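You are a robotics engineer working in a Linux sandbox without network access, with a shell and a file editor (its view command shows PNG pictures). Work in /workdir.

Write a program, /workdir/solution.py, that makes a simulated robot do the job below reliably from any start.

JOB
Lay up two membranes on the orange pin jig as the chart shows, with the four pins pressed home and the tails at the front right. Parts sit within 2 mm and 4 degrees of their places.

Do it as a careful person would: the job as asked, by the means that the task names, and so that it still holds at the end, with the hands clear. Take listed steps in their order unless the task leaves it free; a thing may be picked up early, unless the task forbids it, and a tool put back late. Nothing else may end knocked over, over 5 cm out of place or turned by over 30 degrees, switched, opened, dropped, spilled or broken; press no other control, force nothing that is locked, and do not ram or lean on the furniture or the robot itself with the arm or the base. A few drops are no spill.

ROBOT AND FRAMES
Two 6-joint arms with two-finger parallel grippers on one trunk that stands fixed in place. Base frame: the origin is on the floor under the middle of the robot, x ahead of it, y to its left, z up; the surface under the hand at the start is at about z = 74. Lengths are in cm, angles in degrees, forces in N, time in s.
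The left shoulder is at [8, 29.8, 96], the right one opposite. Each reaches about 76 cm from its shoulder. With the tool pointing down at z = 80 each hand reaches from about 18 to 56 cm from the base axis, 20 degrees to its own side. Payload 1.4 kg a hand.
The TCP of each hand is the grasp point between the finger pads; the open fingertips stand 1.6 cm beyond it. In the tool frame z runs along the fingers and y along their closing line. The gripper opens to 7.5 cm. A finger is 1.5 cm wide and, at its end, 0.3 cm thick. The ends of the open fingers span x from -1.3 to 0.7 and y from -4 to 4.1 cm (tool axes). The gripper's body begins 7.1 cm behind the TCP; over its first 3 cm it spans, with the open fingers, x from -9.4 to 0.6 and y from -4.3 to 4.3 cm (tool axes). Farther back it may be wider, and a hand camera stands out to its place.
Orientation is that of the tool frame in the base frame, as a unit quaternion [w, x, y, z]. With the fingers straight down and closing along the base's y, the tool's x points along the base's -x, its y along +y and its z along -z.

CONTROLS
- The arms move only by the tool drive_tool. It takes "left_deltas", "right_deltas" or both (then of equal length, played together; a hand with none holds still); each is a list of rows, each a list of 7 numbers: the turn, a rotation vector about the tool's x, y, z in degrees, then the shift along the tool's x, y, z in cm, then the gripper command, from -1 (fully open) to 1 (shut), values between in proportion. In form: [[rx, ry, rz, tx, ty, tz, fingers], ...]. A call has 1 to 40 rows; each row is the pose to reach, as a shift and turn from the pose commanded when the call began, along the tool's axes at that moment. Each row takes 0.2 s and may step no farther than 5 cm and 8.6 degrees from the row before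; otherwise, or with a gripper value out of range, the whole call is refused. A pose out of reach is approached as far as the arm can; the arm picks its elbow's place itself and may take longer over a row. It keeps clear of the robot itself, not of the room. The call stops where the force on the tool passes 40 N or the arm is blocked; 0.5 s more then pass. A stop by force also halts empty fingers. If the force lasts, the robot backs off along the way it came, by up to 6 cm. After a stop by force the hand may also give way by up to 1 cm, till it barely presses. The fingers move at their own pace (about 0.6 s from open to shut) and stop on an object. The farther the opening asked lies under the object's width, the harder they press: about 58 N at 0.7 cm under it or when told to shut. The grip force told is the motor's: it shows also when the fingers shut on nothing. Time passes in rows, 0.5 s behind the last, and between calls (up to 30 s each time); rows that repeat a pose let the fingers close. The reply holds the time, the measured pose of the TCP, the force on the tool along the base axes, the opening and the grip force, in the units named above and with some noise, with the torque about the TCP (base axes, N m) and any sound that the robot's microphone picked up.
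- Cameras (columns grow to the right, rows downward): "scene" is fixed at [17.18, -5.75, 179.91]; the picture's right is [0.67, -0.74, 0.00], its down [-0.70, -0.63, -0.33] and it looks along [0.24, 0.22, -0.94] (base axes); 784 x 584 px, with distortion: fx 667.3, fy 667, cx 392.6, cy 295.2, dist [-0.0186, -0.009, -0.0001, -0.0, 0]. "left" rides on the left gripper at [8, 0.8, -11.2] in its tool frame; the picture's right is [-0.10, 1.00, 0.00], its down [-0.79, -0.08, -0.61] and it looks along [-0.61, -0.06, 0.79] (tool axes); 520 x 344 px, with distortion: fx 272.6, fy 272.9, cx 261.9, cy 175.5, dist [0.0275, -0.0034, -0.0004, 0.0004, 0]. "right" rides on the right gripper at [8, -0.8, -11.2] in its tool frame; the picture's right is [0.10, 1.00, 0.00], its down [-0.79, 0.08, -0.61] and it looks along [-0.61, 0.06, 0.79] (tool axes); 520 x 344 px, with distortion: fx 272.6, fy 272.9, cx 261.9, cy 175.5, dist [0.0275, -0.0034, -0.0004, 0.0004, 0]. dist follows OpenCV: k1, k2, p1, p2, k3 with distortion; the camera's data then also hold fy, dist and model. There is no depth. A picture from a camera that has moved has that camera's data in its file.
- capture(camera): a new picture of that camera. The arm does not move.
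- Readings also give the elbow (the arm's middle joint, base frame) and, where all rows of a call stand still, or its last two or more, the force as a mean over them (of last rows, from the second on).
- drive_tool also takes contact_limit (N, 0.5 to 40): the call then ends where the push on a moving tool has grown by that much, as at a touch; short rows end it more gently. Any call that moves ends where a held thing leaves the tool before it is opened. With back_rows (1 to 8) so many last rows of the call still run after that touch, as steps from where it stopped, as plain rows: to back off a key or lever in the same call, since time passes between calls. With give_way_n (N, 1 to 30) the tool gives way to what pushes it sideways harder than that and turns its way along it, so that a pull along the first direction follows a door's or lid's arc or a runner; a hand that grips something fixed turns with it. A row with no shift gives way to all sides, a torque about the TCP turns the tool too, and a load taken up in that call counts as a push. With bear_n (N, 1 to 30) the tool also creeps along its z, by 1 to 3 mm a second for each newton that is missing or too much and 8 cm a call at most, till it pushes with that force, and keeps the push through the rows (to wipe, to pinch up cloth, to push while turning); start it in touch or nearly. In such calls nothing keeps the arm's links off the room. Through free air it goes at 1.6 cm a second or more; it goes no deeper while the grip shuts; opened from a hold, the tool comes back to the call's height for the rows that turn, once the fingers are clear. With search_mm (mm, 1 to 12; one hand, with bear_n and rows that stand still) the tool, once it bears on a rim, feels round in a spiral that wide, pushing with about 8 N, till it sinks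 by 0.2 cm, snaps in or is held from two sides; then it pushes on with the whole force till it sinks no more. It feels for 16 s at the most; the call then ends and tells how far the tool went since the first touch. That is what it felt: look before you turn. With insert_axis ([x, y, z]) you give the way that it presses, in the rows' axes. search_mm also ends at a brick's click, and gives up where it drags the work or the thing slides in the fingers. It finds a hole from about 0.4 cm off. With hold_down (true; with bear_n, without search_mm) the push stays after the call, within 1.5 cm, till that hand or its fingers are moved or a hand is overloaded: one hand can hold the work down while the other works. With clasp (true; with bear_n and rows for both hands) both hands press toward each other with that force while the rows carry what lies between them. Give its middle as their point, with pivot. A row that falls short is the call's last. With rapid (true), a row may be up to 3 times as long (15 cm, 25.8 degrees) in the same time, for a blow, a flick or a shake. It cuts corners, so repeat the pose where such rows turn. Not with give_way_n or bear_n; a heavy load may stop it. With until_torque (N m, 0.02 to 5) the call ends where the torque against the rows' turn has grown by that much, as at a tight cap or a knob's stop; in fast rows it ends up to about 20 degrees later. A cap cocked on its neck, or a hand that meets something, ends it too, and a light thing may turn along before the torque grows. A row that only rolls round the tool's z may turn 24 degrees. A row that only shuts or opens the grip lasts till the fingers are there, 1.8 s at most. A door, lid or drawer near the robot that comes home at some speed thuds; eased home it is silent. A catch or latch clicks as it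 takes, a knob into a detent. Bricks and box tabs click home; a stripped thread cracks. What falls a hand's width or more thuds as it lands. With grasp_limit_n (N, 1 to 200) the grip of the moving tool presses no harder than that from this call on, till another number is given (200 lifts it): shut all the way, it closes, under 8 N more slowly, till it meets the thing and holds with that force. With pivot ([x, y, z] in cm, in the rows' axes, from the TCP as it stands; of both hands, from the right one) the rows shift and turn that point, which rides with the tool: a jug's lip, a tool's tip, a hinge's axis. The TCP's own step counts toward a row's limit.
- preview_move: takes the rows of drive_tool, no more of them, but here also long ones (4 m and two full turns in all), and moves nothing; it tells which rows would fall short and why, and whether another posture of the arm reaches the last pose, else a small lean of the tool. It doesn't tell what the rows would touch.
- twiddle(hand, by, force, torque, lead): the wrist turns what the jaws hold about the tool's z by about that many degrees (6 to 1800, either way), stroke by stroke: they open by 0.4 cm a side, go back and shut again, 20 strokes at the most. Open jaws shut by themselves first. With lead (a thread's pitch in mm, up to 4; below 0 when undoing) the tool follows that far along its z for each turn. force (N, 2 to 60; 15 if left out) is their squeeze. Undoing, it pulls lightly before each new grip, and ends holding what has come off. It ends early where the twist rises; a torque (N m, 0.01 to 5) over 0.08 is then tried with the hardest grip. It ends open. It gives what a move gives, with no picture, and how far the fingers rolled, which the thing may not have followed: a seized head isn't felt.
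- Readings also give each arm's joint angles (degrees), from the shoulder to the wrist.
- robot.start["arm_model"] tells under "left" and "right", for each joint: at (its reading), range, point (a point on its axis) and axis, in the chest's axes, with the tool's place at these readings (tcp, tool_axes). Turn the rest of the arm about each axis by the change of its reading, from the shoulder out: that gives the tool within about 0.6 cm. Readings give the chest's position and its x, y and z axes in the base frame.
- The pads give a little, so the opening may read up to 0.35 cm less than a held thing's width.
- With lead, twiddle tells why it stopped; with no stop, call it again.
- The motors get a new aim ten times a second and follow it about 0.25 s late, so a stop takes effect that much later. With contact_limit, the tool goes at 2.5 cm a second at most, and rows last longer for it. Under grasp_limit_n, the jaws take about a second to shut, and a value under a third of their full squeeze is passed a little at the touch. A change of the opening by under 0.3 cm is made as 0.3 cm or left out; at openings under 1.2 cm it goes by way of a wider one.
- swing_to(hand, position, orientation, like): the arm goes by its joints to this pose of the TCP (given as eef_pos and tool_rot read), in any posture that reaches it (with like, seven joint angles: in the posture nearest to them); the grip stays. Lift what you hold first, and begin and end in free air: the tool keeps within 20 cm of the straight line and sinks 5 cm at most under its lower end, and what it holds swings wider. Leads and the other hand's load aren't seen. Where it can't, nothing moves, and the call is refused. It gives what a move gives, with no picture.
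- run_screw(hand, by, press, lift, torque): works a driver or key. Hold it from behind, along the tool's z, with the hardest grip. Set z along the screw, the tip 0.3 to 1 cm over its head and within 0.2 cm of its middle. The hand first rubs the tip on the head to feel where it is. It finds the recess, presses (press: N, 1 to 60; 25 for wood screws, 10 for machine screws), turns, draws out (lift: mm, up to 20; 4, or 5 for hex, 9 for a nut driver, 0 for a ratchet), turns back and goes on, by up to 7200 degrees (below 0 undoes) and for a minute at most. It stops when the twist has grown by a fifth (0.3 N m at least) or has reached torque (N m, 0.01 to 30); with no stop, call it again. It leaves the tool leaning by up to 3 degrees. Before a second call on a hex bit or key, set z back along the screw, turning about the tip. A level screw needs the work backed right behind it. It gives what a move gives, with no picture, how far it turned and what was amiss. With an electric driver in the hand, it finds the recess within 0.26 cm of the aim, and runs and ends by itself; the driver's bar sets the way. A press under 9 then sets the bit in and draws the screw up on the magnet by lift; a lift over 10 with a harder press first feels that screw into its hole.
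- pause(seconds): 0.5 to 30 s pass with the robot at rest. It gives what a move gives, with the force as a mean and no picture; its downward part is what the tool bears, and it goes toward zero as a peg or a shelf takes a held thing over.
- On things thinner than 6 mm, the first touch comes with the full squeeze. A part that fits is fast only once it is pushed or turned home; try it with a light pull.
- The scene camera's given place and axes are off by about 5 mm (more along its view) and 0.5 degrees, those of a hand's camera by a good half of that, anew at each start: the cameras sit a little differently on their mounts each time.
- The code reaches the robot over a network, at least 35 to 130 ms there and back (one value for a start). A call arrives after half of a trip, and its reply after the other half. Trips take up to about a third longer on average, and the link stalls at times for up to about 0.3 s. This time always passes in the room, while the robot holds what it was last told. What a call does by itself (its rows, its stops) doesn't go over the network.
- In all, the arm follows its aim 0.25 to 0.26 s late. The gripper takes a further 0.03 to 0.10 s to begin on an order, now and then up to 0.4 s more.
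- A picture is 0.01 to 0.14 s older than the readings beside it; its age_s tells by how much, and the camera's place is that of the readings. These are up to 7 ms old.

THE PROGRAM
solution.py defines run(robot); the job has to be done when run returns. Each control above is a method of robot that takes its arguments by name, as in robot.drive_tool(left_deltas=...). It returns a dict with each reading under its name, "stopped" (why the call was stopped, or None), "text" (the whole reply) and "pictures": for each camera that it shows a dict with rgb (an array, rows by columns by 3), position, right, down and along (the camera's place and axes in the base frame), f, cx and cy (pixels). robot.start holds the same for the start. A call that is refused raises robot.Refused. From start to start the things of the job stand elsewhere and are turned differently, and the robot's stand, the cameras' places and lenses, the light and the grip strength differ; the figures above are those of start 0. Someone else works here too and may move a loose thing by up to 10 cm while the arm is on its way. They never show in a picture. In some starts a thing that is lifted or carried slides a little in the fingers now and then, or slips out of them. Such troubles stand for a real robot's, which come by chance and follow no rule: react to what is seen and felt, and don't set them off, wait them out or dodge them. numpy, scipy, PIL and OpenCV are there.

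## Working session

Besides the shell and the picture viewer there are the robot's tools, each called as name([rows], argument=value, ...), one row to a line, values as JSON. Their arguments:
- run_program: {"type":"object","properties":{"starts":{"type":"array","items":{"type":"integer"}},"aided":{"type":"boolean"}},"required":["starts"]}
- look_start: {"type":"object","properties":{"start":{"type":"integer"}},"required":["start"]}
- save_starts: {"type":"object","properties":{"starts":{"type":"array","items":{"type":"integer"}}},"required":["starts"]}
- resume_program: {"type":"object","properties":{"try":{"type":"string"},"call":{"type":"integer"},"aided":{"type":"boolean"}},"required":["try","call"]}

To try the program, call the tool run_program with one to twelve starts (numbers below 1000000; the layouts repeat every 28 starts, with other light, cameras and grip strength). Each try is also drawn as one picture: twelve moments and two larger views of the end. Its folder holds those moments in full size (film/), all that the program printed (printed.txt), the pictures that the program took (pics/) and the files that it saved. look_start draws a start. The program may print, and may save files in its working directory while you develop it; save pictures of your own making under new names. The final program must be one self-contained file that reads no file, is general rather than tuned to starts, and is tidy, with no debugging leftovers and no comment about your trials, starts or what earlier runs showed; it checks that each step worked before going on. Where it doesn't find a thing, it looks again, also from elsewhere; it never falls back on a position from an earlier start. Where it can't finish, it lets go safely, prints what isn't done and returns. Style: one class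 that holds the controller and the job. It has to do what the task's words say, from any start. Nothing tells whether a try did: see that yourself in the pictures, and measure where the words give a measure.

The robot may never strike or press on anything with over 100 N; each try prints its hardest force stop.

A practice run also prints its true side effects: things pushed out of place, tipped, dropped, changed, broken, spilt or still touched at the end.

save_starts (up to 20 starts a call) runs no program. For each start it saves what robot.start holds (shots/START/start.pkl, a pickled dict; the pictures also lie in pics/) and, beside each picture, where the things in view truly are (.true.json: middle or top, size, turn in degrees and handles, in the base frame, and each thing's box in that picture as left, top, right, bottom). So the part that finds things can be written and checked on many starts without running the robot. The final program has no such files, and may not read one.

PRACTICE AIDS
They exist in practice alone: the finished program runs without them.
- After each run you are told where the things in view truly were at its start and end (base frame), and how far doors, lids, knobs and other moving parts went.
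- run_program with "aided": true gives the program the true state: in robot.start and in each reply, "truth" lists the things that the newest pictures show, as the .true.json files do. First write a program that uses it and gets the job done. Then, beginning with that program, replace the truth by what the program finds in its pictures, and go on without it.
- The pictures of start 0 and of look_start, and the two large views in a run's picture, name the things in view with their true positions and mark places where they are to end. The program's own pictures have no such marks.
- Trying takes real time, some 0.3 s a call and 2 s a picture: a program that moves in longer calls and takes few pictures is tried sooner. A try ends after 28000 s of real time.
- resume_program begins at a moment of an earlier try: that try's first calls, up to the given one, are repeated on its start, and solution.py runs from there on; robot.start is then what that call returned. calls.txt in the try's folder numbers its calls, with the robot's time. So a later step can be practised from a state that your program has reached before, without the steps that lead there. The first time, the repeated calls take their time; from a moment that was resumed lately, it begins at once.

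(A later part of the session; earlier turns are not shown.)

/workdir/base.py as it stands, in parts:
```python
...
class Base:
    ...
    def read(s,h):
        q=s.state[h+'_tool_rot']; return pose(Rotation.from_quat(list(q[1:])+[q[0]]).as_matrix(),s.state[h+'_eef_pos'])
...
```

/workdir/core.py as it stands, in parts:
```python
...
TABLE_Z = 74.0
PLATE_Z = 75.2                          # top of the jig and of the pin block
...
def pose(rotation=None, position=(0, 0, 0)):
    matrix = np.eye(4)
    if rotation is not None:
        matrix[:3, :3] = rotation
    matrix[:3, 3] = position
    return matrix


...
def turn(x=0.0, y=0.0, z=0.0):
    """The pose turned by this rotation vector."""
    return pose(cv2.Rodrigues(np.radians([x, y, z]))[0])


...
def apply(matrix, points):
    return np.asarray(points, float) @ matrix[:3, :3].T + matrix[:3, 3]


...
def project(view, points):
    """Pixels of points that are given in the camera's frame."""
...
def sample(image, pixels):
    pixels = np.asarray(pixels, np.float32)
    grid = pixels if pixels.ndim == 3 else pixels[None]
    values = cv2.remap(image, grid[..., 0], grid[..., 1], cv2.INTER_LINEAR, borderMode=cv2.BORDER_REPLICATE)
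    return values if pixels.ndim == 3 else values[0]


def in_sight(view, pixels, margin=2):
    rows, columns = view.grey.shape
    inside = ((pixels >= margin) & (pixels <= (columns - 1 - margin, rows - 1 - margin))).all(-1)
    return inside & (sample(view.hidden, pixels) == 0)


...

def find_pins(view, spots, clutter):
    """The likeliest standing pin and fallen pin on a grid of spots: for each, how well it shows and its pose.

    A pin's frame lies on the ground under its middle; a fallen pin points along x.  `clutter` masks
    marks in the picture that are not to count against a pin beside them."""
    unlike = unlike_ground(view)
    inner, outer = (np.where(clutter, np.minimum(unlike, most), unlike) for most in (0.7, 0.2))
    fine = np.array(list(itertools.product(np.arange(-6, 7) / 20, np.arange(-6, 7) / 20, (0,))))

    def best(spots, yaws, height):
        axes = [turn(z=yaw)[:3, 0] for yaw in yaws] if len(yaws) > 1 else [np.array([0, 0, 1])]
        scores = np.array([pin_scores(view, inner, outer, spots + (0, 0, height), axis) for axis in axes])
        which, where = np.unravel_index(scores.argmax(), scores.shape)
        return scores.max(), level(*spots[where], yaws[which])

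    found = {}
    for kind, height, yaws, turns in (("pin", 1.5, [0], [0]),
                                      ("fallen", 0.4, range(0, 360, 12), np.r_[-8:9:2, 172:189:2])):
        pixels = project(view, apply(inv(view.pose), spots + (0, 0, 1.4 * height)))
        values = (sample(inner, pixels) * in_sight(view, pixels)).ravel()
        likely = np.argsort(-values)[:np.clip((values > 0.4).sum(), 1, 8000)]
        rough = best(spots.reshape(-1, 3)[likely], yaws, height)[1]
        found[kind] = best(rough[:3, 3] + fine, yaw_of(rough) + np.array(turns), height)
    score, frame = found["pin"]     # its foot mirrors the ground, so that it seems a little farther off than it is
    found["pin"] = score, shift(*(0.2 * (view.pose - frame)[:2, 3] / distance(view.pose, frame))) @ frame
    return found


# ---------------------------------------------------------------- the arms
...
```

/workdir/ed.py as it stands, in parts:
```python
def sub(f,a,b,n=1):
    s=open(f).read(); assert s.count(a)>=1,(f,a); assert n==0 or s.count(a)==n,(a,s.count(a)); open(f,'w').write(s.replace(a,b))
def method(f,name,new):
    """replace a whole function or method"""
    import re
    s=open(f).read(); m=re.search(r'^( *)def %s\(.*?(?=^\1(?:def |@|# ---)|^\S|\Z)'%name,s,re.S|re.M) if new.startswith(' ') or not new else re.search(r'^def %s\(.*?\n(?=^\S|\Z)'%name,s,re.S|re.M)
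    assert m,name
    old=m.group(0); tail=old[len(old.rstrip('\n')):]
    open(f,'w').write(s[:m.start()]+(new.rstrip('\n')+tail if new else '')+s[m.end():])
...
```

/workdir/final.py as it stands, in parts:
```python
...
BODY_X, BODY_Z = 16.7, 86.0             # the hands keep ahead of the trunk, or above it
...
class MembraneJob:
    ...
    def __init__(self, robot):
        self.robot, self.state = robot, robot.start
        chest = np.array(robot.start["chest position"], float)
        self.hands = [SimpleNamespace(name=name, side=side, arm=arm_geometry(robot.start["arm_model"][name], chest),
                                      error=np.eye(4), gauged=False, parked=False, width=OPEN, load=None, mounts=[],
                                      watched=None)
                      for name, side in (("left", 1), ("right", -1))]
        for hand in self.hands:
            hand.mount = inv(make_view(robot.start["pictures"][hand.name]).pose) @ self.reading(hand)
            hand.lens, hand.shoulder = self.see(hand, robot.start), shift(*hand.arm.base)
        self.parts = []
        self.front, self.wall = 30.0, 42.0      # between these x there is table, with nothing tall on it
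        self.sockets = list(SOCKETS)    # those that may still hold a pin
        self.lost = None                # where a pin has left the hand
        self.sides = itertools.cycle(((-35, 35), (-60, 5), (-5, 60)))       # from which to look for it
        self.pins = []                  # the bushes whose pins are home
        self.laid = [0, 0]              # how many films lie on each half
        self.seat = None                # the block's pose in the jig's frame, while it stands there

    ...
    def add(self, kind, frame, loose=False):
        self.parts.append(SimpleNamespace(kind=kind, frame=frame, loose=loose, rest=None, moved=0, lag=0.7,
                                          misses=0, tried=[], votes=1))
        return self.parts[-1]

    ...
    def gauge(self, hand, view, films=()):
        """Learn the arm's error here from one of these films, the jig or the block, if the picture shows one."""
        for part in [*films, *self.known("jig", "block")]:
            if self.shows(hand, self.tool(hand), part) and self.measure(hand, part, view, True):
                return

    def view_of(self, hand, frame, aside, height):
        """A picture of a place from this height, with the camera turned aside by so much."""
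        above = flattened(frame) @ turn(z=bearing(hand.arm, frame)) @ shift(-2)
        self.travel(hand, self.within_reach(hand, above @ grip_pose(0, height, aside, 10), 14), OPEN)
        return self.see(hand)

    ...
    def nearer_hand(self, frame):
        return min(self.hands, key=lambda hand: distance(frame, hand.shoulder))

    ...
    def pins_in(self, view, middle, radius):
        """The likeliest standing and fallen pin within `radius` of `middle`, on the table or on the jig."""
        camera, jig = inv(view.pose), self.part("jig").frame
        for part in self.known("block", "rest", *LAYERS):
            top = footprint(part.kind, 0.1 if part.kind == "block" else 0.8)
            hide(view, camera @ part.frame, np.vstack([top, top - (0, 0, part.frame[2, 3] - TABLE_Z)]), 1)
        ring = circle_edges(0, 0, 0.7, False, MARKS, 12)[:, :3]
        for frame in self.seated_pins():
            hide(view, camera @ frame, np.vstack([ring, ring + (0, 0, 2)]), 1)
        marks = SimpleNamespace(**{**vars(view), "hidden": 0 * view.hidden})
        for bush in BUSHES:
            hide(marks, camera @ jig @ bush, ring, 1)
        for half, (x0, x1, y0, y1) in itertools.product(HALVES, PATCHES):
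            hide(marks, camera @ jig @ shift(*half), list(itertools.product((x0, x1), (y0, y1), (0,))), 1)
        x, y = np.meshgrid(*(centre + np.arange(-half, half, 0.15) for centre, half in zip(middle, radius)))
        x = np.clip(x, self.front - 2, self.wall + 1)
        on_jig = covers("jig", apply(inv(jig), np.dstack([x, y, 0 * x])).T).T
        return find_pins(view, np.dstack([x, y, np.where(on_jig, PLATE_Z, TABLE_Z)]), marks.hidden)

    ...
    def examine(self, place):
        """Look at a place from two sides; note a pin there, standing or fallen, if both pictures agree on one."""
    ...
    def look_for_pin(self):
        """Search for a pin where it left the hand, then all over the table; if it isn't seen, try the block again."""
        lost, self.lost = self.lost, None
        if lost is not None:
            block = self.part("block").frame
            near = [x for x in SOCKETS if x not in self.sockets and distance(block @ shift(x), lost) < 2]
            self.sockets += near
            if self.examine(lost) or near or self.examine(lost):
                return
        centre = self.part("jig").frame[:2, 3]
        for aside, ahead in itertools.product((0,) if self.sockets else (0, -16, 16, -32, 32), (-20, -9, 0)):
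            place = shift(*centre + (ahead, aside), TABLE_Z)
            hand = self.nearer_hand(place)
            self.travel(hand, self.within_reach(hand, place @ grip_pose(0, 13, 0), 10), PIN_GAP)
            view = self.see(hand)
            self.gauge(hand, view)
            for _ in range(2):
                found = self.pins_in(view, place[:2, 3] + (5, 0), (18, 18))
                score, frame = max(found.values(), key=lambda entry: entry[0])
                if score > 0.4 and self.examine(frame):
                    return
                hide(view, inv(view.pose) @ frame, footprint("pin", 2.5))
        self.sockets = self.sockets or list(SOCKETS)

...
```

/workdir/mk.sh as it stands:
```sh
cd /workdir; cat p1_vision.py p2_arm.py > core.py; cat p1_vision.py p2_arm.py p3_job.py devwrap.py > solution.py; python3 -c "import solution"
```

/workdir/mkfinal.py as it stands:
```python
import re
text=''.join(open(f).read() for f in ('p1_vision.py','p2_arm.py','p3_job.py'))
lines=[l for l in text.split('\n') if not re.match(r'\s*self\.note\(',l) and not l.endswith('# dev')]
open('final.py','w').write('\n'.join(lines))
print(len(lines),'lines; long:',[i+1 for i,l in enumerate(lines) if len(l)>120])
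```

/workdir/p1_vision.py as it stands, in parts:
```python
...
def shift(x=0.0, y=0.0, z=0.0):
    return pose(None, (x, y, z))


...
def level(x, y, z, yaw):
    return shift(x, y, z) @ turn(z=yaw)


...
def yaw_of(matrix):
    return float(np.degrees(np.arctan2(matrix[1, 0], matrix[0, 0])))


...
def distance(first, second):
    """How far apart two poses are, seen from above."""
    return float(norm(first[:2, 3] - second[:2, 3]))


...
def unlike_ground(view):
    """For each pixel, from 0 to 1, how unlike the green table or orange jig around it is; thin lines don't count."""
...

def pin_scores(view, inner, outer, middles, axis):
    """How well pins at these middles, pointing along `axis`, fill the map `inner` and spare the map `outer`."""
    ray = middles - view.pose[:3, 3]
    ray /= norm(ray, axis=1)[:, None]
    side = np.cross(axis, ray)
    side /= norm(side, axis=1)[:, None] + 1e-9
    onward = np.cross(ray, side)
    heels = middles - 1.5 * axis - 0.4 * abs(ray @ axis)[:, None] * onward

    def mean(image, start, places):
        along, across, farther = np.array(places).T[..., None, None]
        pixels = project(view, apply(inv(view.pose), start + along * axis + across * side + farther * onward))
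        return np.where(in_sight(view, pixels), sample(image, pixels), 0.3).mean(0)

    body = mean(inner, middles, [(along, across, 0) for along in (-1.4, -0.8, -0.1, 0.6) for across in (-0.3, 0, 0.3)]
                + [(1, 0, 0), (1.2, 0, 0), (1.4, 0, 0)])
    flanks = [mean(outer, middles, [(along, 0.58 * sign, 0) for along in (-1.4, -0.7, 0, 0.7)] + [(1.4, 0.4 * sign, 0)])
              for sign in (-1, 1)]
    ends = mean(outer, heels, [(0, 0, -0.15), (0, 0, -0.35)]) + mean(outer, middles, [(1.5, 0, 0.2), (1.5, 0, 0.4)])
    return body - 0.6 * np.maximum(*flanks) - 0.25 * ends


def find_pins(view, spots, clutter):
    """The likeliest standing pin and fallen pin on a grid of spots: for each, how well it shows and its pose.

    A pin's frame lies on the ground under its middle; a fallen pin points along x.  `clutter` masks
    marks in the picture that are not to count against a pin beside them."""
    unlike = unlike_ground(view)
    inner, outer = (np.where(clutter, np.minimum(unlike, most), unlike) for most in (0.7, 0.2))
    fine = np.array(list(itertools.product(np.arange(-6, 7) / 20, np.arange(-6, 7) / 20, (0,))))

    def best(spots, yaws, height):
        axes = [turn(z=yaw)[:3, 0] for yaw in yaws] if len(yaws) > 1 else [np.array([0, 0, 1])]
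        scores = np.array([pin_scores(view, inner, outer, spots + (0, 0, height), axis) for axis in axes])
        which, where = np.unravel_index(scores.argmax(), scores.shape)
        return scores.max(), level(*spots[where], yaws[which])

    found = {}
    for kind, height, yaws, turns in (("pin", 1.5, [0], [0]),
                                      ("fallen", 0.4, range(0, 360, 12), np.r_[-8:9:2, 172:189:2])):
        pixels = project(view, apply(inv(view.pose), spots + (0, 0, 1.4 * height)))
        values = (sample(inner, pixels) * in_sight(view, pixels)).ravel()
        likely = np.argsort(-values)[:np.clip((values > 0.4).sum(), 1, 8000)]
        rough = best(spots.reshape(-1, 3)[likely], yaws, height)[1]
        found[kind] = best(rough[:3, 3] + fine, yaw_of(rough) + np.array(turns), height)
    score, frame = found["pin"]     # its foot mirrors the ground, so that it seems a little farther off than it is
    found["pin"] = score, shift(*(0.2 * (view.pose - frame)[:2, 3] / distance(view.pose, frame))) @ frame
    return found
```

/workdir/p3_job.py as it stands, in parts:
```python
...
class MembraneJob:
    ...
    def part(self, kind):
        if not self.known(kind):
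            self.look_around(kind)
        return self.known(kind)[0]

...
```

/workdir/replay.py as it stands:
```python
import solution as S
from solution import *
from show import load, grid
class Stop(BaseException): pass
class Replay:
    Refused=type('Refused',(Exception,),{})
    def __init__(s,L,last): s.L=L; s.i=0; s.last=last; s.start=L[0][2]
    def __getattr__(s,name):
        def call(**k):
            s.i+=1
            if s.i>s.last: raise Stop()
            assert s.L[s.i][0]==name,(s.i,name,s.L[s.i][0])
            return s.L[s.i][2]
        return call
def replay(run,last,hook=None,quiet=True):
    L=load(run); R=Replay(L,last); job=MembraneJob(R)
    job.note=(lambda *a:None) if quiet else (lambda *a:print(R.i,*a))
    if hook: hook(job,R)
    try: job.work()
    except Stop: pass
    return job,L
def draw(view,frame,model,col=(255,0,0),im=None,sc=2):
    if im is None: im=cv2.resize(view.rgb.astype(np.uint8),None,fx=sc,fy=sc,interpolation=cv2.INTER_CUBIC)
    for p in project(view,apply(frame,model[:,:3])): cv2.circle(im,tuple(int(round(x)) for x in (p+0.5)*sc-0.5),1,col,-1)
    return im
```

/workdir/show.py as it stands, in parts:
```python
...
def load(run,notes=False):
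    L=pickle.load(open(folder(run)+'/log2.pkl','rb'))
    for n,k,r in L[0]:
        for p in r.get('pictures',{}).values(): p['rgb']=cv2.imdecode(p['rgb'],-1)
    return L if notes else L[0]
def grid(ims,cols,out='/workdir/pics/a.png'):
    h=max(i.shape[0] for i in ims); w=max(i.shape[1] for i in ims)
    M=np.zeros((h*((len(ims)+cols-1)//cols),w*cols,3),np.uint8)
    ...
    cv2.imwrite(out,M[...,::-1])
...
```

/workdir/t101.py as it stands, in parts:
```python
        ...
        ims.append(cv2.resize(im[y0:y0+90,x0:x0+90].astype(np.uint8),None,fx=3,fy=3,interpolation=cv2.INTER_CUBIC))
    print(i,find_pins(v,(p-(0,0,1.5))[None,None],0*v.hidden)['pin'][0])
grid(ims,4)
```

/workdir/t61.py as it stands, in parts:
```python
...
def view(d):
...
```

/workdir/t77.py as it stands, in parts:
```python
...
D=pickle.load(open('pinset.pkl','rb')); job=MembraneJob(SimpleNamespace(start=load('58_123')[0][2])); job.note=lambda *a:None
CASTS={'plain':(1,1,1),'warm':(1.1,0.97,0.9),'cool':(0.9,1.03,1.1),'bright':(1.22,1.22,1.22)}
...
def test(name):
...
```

View /workdir/pics/a.png

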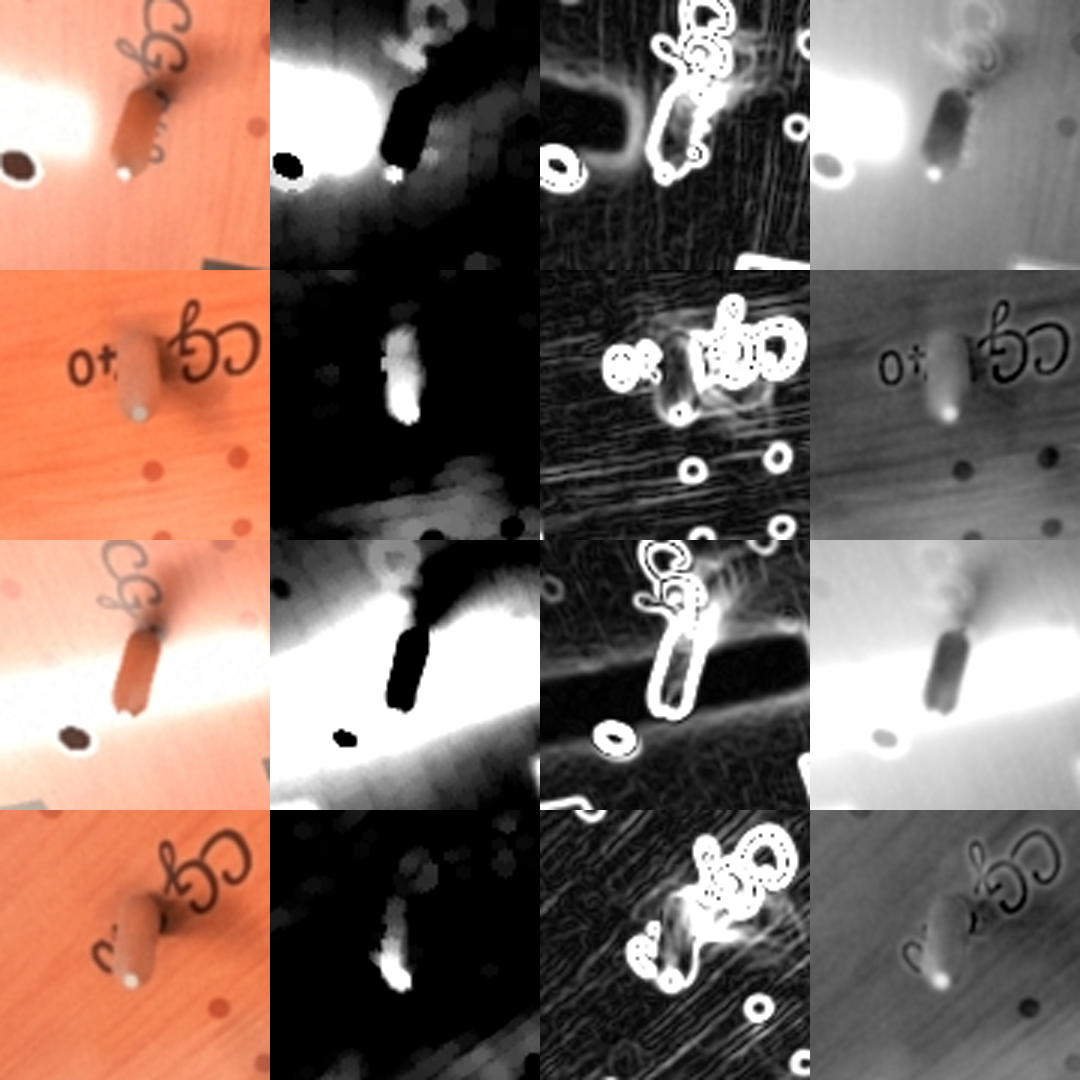

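```bash
cd /workdir && mkdir -p old14 && cp p1_vision.py p2_arm.py p3_job.py old14/ && cat ed.py && cat > e1.py <<'E'
from ed import *
sub(V,'''def pin_scores(view, inner, outer, middles, axis):''','''def against_glare(view):
    """For each pixel, from 0 to 1, how much it belongs to a small orange shape in the glare of a lamp on the jig."""
    red, _, blue = np.moveaxis(np.log(cv2.GaussianBlur(view.rgb, (0, 0), 0.5) + 10), 2, 0)
    paleness = blue - red
    around = cv2.morphologyEx(paleness, cv2.MORPH_CLOSE, cv2.getStructuringElement(cv2.MORPH_ELLIPSE, (23, 23)))
    glaring = cv2.GaussianBlur(np.float32((view.rgb[..., 0] > 215) & (paleness > -0.75)), (0, 0), 10)
    return np.clip((around - paleness) / 0.25, 0, 1) * (glaring > 0.4) * (red > 4.9)


def pin_scores(view, inner, outer, middles, axis):''')
sub(V,'''    unlike = unlike_ground(view)
    inner, outer = (np.where(clutter, np.minimum(unlike, most), unlike) for most in (0.7, 0.2))
    fine''','''    fine''')
sub(V,'''    def best(spots, yaws, height):
        axes''','''    def best(spots, yaws, height):
        axes''')
sub(V,'''    for kind, height, yaws, turns in (("pin", 1.5, [0], [0]),
                                      ("fallen", 0.4, range(0, 360, 12), np.r_[-8:9:2, 172:189:2])):
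        pixels''','''    for kind, cue in (("pin", unlike_ground), ("fallen", unlike_ground), ("pin", against_glare)):
        height, yaws, turns = (1.5, [0], [0]) if kind == "pin" else (0.4, range(0, 360, 12), np.r_[-8:9:2, 172:189:2])
        unlike = cue(view)
        inner, outer = (np.where(clutter, np.minimum(unlike, most), unlike) for most in (0.7, 0.2))
        pixels''')
sub(V,'''        found[kind] = best(rough[:3, 3] + fine, yaw_of(rough) + np.array(turns), height)
    score, frame = found["pin"]     # its foot mirrors the ground, so that it seems a little farther off than it is
    found["pin"] = score, shift(*(0.2 * (view.pose - frame)[:2, 3] / distance(view.pose, frame))) @ frame
    return found''','''        score, frame = best(rough[:3, 3] + fine, yaw_of(rough) + np.array(turns), height)
        if kind == "pin" and cue is unlike_ground:      # its foot mirrors the ground, so it seems a little farther off
            frame = shift(*(0.2 * (view.pose - frame)[:2, 3] / distance(view.pose, frame))) @ frame
        if kind not in found or score > found[kind][0]:
            found[kind] = score, frame
    return found''')
E
python3 e1.py && sh mk.sh && cat > t102.py <<'E'
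from replay import *
views=[]
def hook(job,R):
    old=job.pins_in
    def f(view,middle,radius):
        r=old(view,middle,radius); jig=job.part('jig').frame
        p=(jig@inv(level(38.5,9,75.2,-90))@shift(38.5,4.5,76.7))[:3,3]
        print(R.i,[(k,round(float(s),2),np.round(fr[:2,3]-p[:2],2)) for k,(s,fr) in r.items()]); views.append(view); return {k:(0,v[1]) for k,v in r.items()}
    job.pins_in=f
job,L=replay('75_1108',69,hook)
grid([np.dstack([against_glare(v)*255]*3).astype(np.uint8) for v in views],2)
E
python3 t102.py
```

```text
def sub(f,a,b,n=1):
    s=open(f).read(); assert s.count(a)>=1,(f,a); assert n==0 or s.count(a)==n,(a,s.count(a)); open(f,'w').write(s.replace(a,b))
def method(f,name,new):
    """replace a whole function or method"""
    import re
    s=open(f).read(); m=re.search(r'^( *)def %s\(.*?(?=^\1(?:def |@|# ---)|^\S|\Z)'%name,s,re.S|re.M) if new.startswith(' ') or not new else re.search(r'^def %s\(.*?\n(?=^\S|\Z)'%name,s,re.S|re.M)
    assert m,name
    old=m.group(0); tail=old[len(old.rstrip('\n')):]
    open(f,'w').write(s[:m.start()]+(new.rstrip('\n')+tail if new else '')+s[m.end():])
V,A,J='p1_vision.py','p2_arm.py','p3_job.py'
62 [('pin', 0.82, array([0.  , 0.23])), ('fallen', 0.21, array([ 5.6 , -1.67]))]
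64 [('pin', 0.66, array([-0.14, -0.07])), ('fallen', 0.37, array([ 0.76, -0.34]))]
66 [('pin', 0.56, array([0.1, 0.3])), ('fallen', 0.53, array([ 2.85, -4.65]))]
68 [('pin', 0.46, array([-0.14,  0.01])), ('fallen', 0.27, array([ 0.63, -1.05]))]
```

View /workdir/pics/a.png

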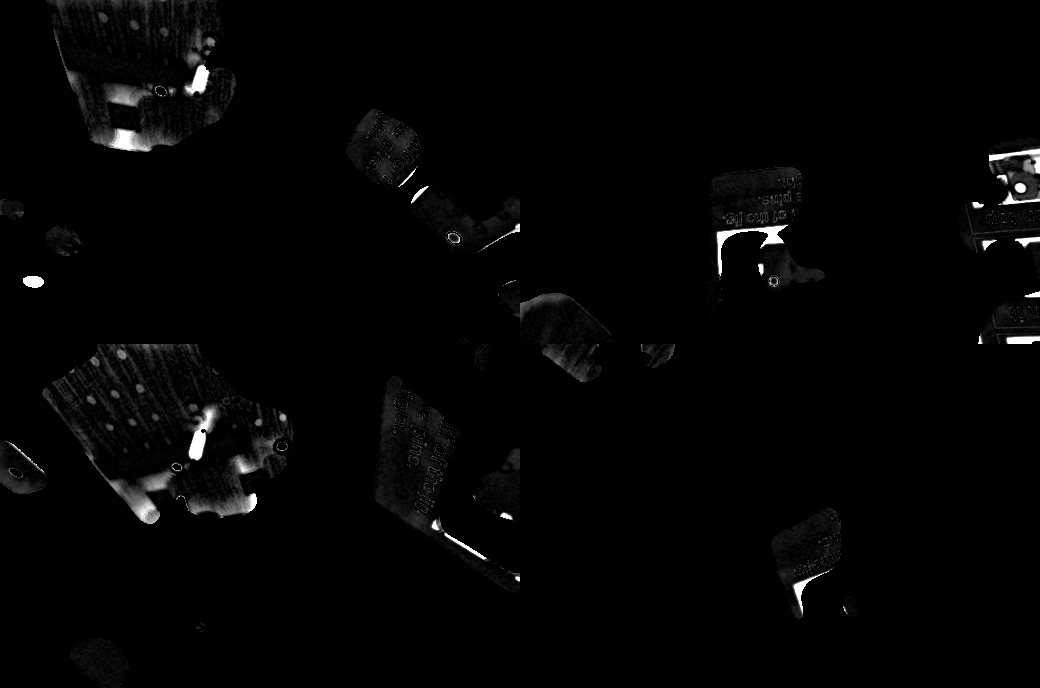

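```bash
cd /workdir && cat > e2.py <<'E'
from ed import *
method(V,'find_pins','''def find_pins(view, spots, clutter):
    """The likeliest standing pin and fallen pin among these spots: for each, how well it shows and its pose.

    A pin's frame lies on the ground under its middle; a fallen pin points along x.  `clutter` masks
    marks in the picture that are not to count against a pin beside them."""
    fine = np.array(list(itertools.product(np.arange(-6, 7) / 20, np.arange(-6, 7) / 20, (0,))))

    def best(maps, spots, yaws, height):
        axes = [turn(z=yaw)[:3, 0] for yaw in yaws] if len(yaws) > 1 else [np.array([0, 0, 1])]
        scores = np.array([pin_scores(view, *maps, spots + (0, 0, height), axis) for axis in axes])
        which, where = np.unravel_index(scores.argmax(), scores.shape)
        return scores.max(), level(*spots[where], yaws[which])

    def locate(cue, ground, height, nearer=0.0, yaws=(0,), turns=(0,)):
        maps = [np.where(clutter, np.minimum(cue, most), cue) for most in (0.7, 0.2)]
        pixels = project(view, apply(inv(view.pose), spots + (0, 0, 1.4 * height)))
        values = (sample(maps[0], pixels) * in_sight(view, pixels) * (spots[..., 2] >= ground)).ravel()
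        likely = np.argsort(-values)[:np.clip((values > 0.4).sum(), 1, 8000)]
        rough = best(maps, spots.reshape(-1, 3)[likely], yaws, height)[1]
        score, frame = best(maps, rough[:3, 3] + fine, yaw_of(rough) + np.array(turns), height)
        return score, shift(*(nearer * (view.pose - frame)[:2, 3] / distance(view.pose, frame))) @ frame

    # A standing pin's foot mirrors the ground, and in glare its point is lost: both shift where it seems to be.
    unlike = unlike_ground(view)
    standing = locate(unlike, TABLE_Z, 1.5, 0.2), locate(against_glare(view), PLATE_Z, 1.5, -0.2)
    return {"pin": max(standing, key=lambda found: found[0]),
            "fallen": locate(unlike, TABLE_Z, 0.4, 0, range(0, 360, 12), np.r_[-8:9:2, 172:189:2])}
''')
sub(J,'''x = np.clip(x, self.front - 2, self.wall + 1)''','''x = np.clip(x, max(self.front - 2, BODY_X + 2), self.wall + 1)''')
method(J,'examine','''    def examine(self, place, count):
        """Look at a place from up to so many sides; note a pin there, standing or fallen, once two looks agree."""
        def merit(first, second):
            crossing = abs((inv(first.frame) @ second.frame)[1, 0])
            return (first.score + second.score) / 2 - 0.15 * min(2, distance(first.frame, second.frame)) - 0.3 * crossing

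        hand, earlier = self.nearer_hand(place), []
        for aside in itertools.islice(self.sides, count):
            view = self.view_of(hand, place, aside, 7)
            self.gauge(hand, view)
            jig = self.part("jig").frame
            finds = [SimpleNamespace(kind=kind, score=score, frame=inv(jig) @ frame)
                     for kind, (score, frame) in self.pins_in(view, place[:2, 3], (5, 5)).items()]
            pairs = [(new, old) for new in finds for old in earlier if new.kind == old.kind]
            pair = max(pairs, key=lambda pair: merit(*pair), default=None)
            self.note("examine", *((pair[0].kind, "%.2f" % merit(*pair)) if pair else ("first",)), [("%.2f" % f.score, (jig @ f.frame)[:3, 3].round(1).tolist()) for f in finds])
            if pair and merit(*pair) > 0.23:
                surer = max(pair, key=lambda found: found.score)
                self.add(surer.kind, jig @ surer.frame, loose=True)
                return True
            earlier += finds
        return False
''')
sub(J,'''self.sides = itertools.cycle(((-35, 35), (-60, 5), (-5, 60)))       # from which to look for it''','''self.sides = itertools.cycle((-35, 35, -60, 5, 60, -5))     # from which to look for it''')
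sub(J,'''if self.examine(lost) or near or self.examine(lost):''','''if self.examine(lost, 2 if near else 5) or near:''')
sub(J,'''if score > 0.4 and self.examine(frame):''','''if score > 0.4 and self.examine(frame, 3):''')
E
python3 e2.py && sh mk.sh && cat > t103.py <<'E'
from t77 import *
import t77
if __name__=='__main__':
    for k in ('warm','cool'): del CASTS[k]
    R=test('with glare cue')
    keep=S.against_glare; S.against_glare=lambda v:0*v.grey
    R0=test('without')
    for a,b in zip(R,R0):
        if a[3]>b[3]+0.05 and a[3]>0.35: print(D[a[0]]['run'],D[a[0]]['i'],a[1],'%.2f %.2f'%(a[3],b[3]))
E
time python3 t103.py
```

```text
with glare cue
  plain   pin/T n19 [0.47 0.72 0.76] pin/J n31 [0.18 0.49 0.56] fallen/T n16 [0.66 0.72 0.82] fallen/J n55 [0.83 0.94 0.97]  false [0.24 0.31 0.43]
  bright  pin/T n19 [0.48 0.73 0.77] pin/J n31 [0.26 0.38 0.47] fallen/T n16 [0.67 0.71 0.8 ] fallen/J n55 [0.85 0.94 0.97]  false [0.29 0.39 0.52]
  harsh   pin/T n0  pin/J n8 [0.14 0.25 0.31] fallen/T n4 [0.91 0.92 0.94] fallen/J n16 [0.76 0.83 0.86]  false [0.37 0.49 0.56]
without
  plain   pin/T n19 [0.47 0.72 0.76] pin/J n31 [0.18 0.49 0.56] fallen/T n16 [0.66 0.72 0.82] fallen/J n55 [0.83 0.94 0.97]  false [0.22 0.31 0.43]
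  bright  pin/T n19 [0.48 0.73 0.77] pin/J n31 [0.15 0.38 0.45] fallen/T n16 [0.67 0.71 0.8 ] fallen/J n55 [0.85 0.94 0.97]  false [0.26 0.37 0.5 ]
  harsh   pin/T n0  pin/J n8 [0.07 0.15 0.31] fallen/T n4 [0.91 0.92 0.94] fallen/J n16 [0.76 0.83 0.86]  false [0.36 0.49 0.56]
036_start13 192 plain 0.36 0.19
036_start13 192 bright 0.44 0.26
036_start9 431 bright 0.39 0.09
037_start13 417 bright 0.41 0.27
038_start25 61 bright 0.64 0.16
038_start25 96 bright 0.47 0.21
038_start25 453 bright 0.49 0.22
042_start25 121 bright 0.42 0.25
042_start25 126 bright 0.52 0.37
045_start53 105 bright 0.60 0.14
060_start149 1094 plain 0.35 0.26
060_start150 850 plain 0.41 0.21
real	1m8.093s
user	2m12.851s
sys	0m0.834s
```

```bash
cd /workdir && cat > t104.py <<'E'
import glob,re,pickle,numpy as np
T=[];F=[]
for d in sorted(glob.glob('runs/*/log2.pkl')):
    if int(d[5:8])<43: continue
    txt=open(d.replace('log2.pkl','out.txt')).read()
    M=re.findall(r'^(\d+) examine (\w+) \[(.*?)\] \[(.*?)\]',txt,re.M)
    if not M: continue
    L,N=pickle.load(open(d,'rb'))
    if 'truth' not in L[0][2]: continue
    for i,k,m,p in M:
        m=max(map(float,m.split())); p=np.array(list(map(float,p.split())))
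        ds=[np.hypot(*(np.array(t['centre'][:2])-p[:2])) for j in (int(i),int(i)-2) for t in L[j][2].get('truth',[]) if t['name']=='register pin' and (t['tilt']>60 or abs(t['foot_top_z'][0]-74.2)>0.12)]
        (T if ds and min(ds)<2 else F).append(m)
print('true',np.sort(T)); print('false',np.sort(F))
E
python3 t104.py
```

```text
true [-0.15  0.02  0.03  0.04  0.07  0.08  0.08  0.09  0.11  0.13  0.17  0.17
  0.17  0.22  0.24  0.25  0.29  0.33  0.37  0.38  0.45  0.56  0.63  0.64
  0.65  0.65  0.69  0.69  0.72  0.73  0.75  0.76  0.76  0.76  0.78  0.78
  0.78  0.79  0.79  0.84  0.84  0.86  0.88  0.89  0.89  0.9   0.9   0.91
  0.91  0.92  0.92  0.95  0.96]
false [-0.32 -0.27 -0.26 -0.24 -0.23 -0.21 -0.17 -0.17 -0.16 -0.14 -0.14 -0.14
 -0.13 -0.13 -0.13 -0.13 -0.13 -0.11 -0.1  -0.1  -0.1  -0.1  -0.08 -0.08
 -0.08 -0.07 -0.06 -0.06 -0.05 -0.05 -0.04 -0.04 -0.03 -0.03 -0.03 -0.03
 -0.02 -0.02 -0.02 -0.01 -0.01 -0.01 -0.01  0.    0.   -0.    0.   -0.
  0.01  0.01  0.01  0.01  0.01  0.01  0.01  0.02  0.02  0.02  0.02  0.02
  0.02  0.03  0.03  0.03  0.03  0.04  0.04  0.04  0.04  0.04  0.05  0.05
  0.05  0.05  0.05  0.05  0.05  0.05  0.06  0.06  0.06  0.06  0.06  0.06
  0.06  0.06  0.06  0.07  0.07  0.07  0.07  0.07  0.07  0.07  0.07  0.08
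  0.08  0.08  0.08  0.08  0.08  0.09  0.09  0.09  0.09  0.1   0.1   0.1
  0.1   0.1   0.1   0.11  0.11  0.11  0.11  0.11  0.11  0.11  0.11  0.11
  0.12  0.12  0.12  0.12  0.12  0.12  0.12  0.12  0.12  0.13  0.13  0.13
  0.13  0.13  0.13  0.13  0.13  0.13  0.13  0.13  0.13  0.13  0.13  0.13
  0.14  0.14  0.14  0.14  0.14  0.14  0.14  0.14  0.15  0.15  0.15  0.15
  0.15  0.15  0.15  0.15  0.15  0.15  0.15  0.15  0.15  0.15  0.16  0.16
  0.16  0.16  0.17  0.17  0.17  0.17  0.17  0.17  0.17  0.18  0.18  0.18
  0.18  0.18  0.19  0.19  0.19  0.2   0.2   0.2   0.2   0.2   0.21  0.21
  0.21  0.22  0.22  0.22  0.22  0.22  0.23  0.23  0.23  0.24  0.24  0.24
  0.24  0.24  0.25  0.25  0.26  0.26  0.26  0.27  0.27  0.27  0.27  0.27
  0.27  0.27  0.28  0.28  0.28  0.29  0.29  0.29  0.3   0.3   0.32  0.32
  0.32  0.32  0.33  0.34  0.34  0.34  0.34  0.34  0.35  0.35  0.35  0.36
  0.36  0.36  0.38  0.38  0.4   0.43  0.45  0.46  0.46  0.47  0.47  0.48
  0.5   0.5   0.51  0.52  0.53  0.53  0.6   0.73  0.87]
```

```bash
cd /workdir && cat > e3.py <<'E'
from ed import *
method(J,'examine','''    def examine(self, place, count):
        """Look at a place from up to so many sides; note a pin there, standing or fallen, if two looks agree."""
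        def merit(first, second):
            doubt = 0.15 * min(3, distance(first.frame, second.frame)) + 0.3 * abs((inv(first.frame) @ second.frame)[1, 0])
            return (first.score + second.score) / 2 - doubt

        hand, finds, best = self.nearer_hand(place), [], (0.0, None)
        for aside in itertools.islice(self.sides, count):
            view = self.view_of(hand, place, aside, 7)
            self.gauge(hand, view)
            for kind, (score, frame) in self.pins_in(view, place[:2, 3], (5, 5)).items():
                new = SimpleNamespace(kind=kind, score=score, frame=inv(self.part("jig").frame) @ frame)
                pairs = [(merit(new, old), new if score > old.score else old) for old in finds if old.kind == kind]
                best = max([best, *pairs], key=lambda pair: pair[0])
                finds.append(new)
                self.note("examine", kind, "%.2f" % score, frame[:3, 3], "best %.2f" % best[0], best[1] and best[1].kind)
            if best[0] > 0.5:
                break
        if best[0] > 0.26:
            self.add(best[1].kind, self.part("jig").frame @ best[1].frame, loose=True)
        return best[0] > 0.26
''')
sub(J,'''            doubt = 0.15 * min(3, distance(first.frame, second.frame)) + 0.3 * abs((inv(first.frame) @ second.frame)[1, 0])
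            return (first.score + second.score) / 2 - doubt
''','''            apart, crossing = distance(first.frame, second.frame), abs((inv(first.frame) @ second.frame)[1, 0])
            return (first.score + second.score) / 2 - 0.15 * min(3, apart) - 0.3 * crossing
''')
sub(J,"2 if near else 5","3 if near else 5")
E
python3 e3.py && sh mk.sh && python3 mkfinal.py && python3 -c "
from replay import *
job,L=replay('75_1108',64,None,False)" | tail -8
```

```text
1900 lines; long: []
59 slipped pin 0.0 [42.69  2.26 82.11]
62 measure left jig fit 0.91 n 188 [1.  0.8 1.  0. ] tilt 0.6 d [ 0.   -0.   -0.03] moved [ 0.36 -0.12  0.  ] -0.3 at [37.57  8.36 75.2 ] -90
62 examine pin 0.82 [37.55  3.89 75.2 ] best 0.00 None
62 examine fallen 0.21 [43.19  2.18 75.2 ] best 0.00 None
64 measure left jig fit 1.00 n 231 [1.   1.   0.98 0.  ] tilt 0.4 d [ 0.   -0.   -0.01] moved [-0.47  0.02  0.  ] 0.4 at [37.59  8.83 75.2 ] -89
64 examine pin 0.66 [37.49  4.25 75.2 ] best 0.71 pin
64 examine fallen 0.37 [38.39  3.98 75.2 ] best 0.71 pin
64 pin plan 1 pin left 10 0 -0.5
```

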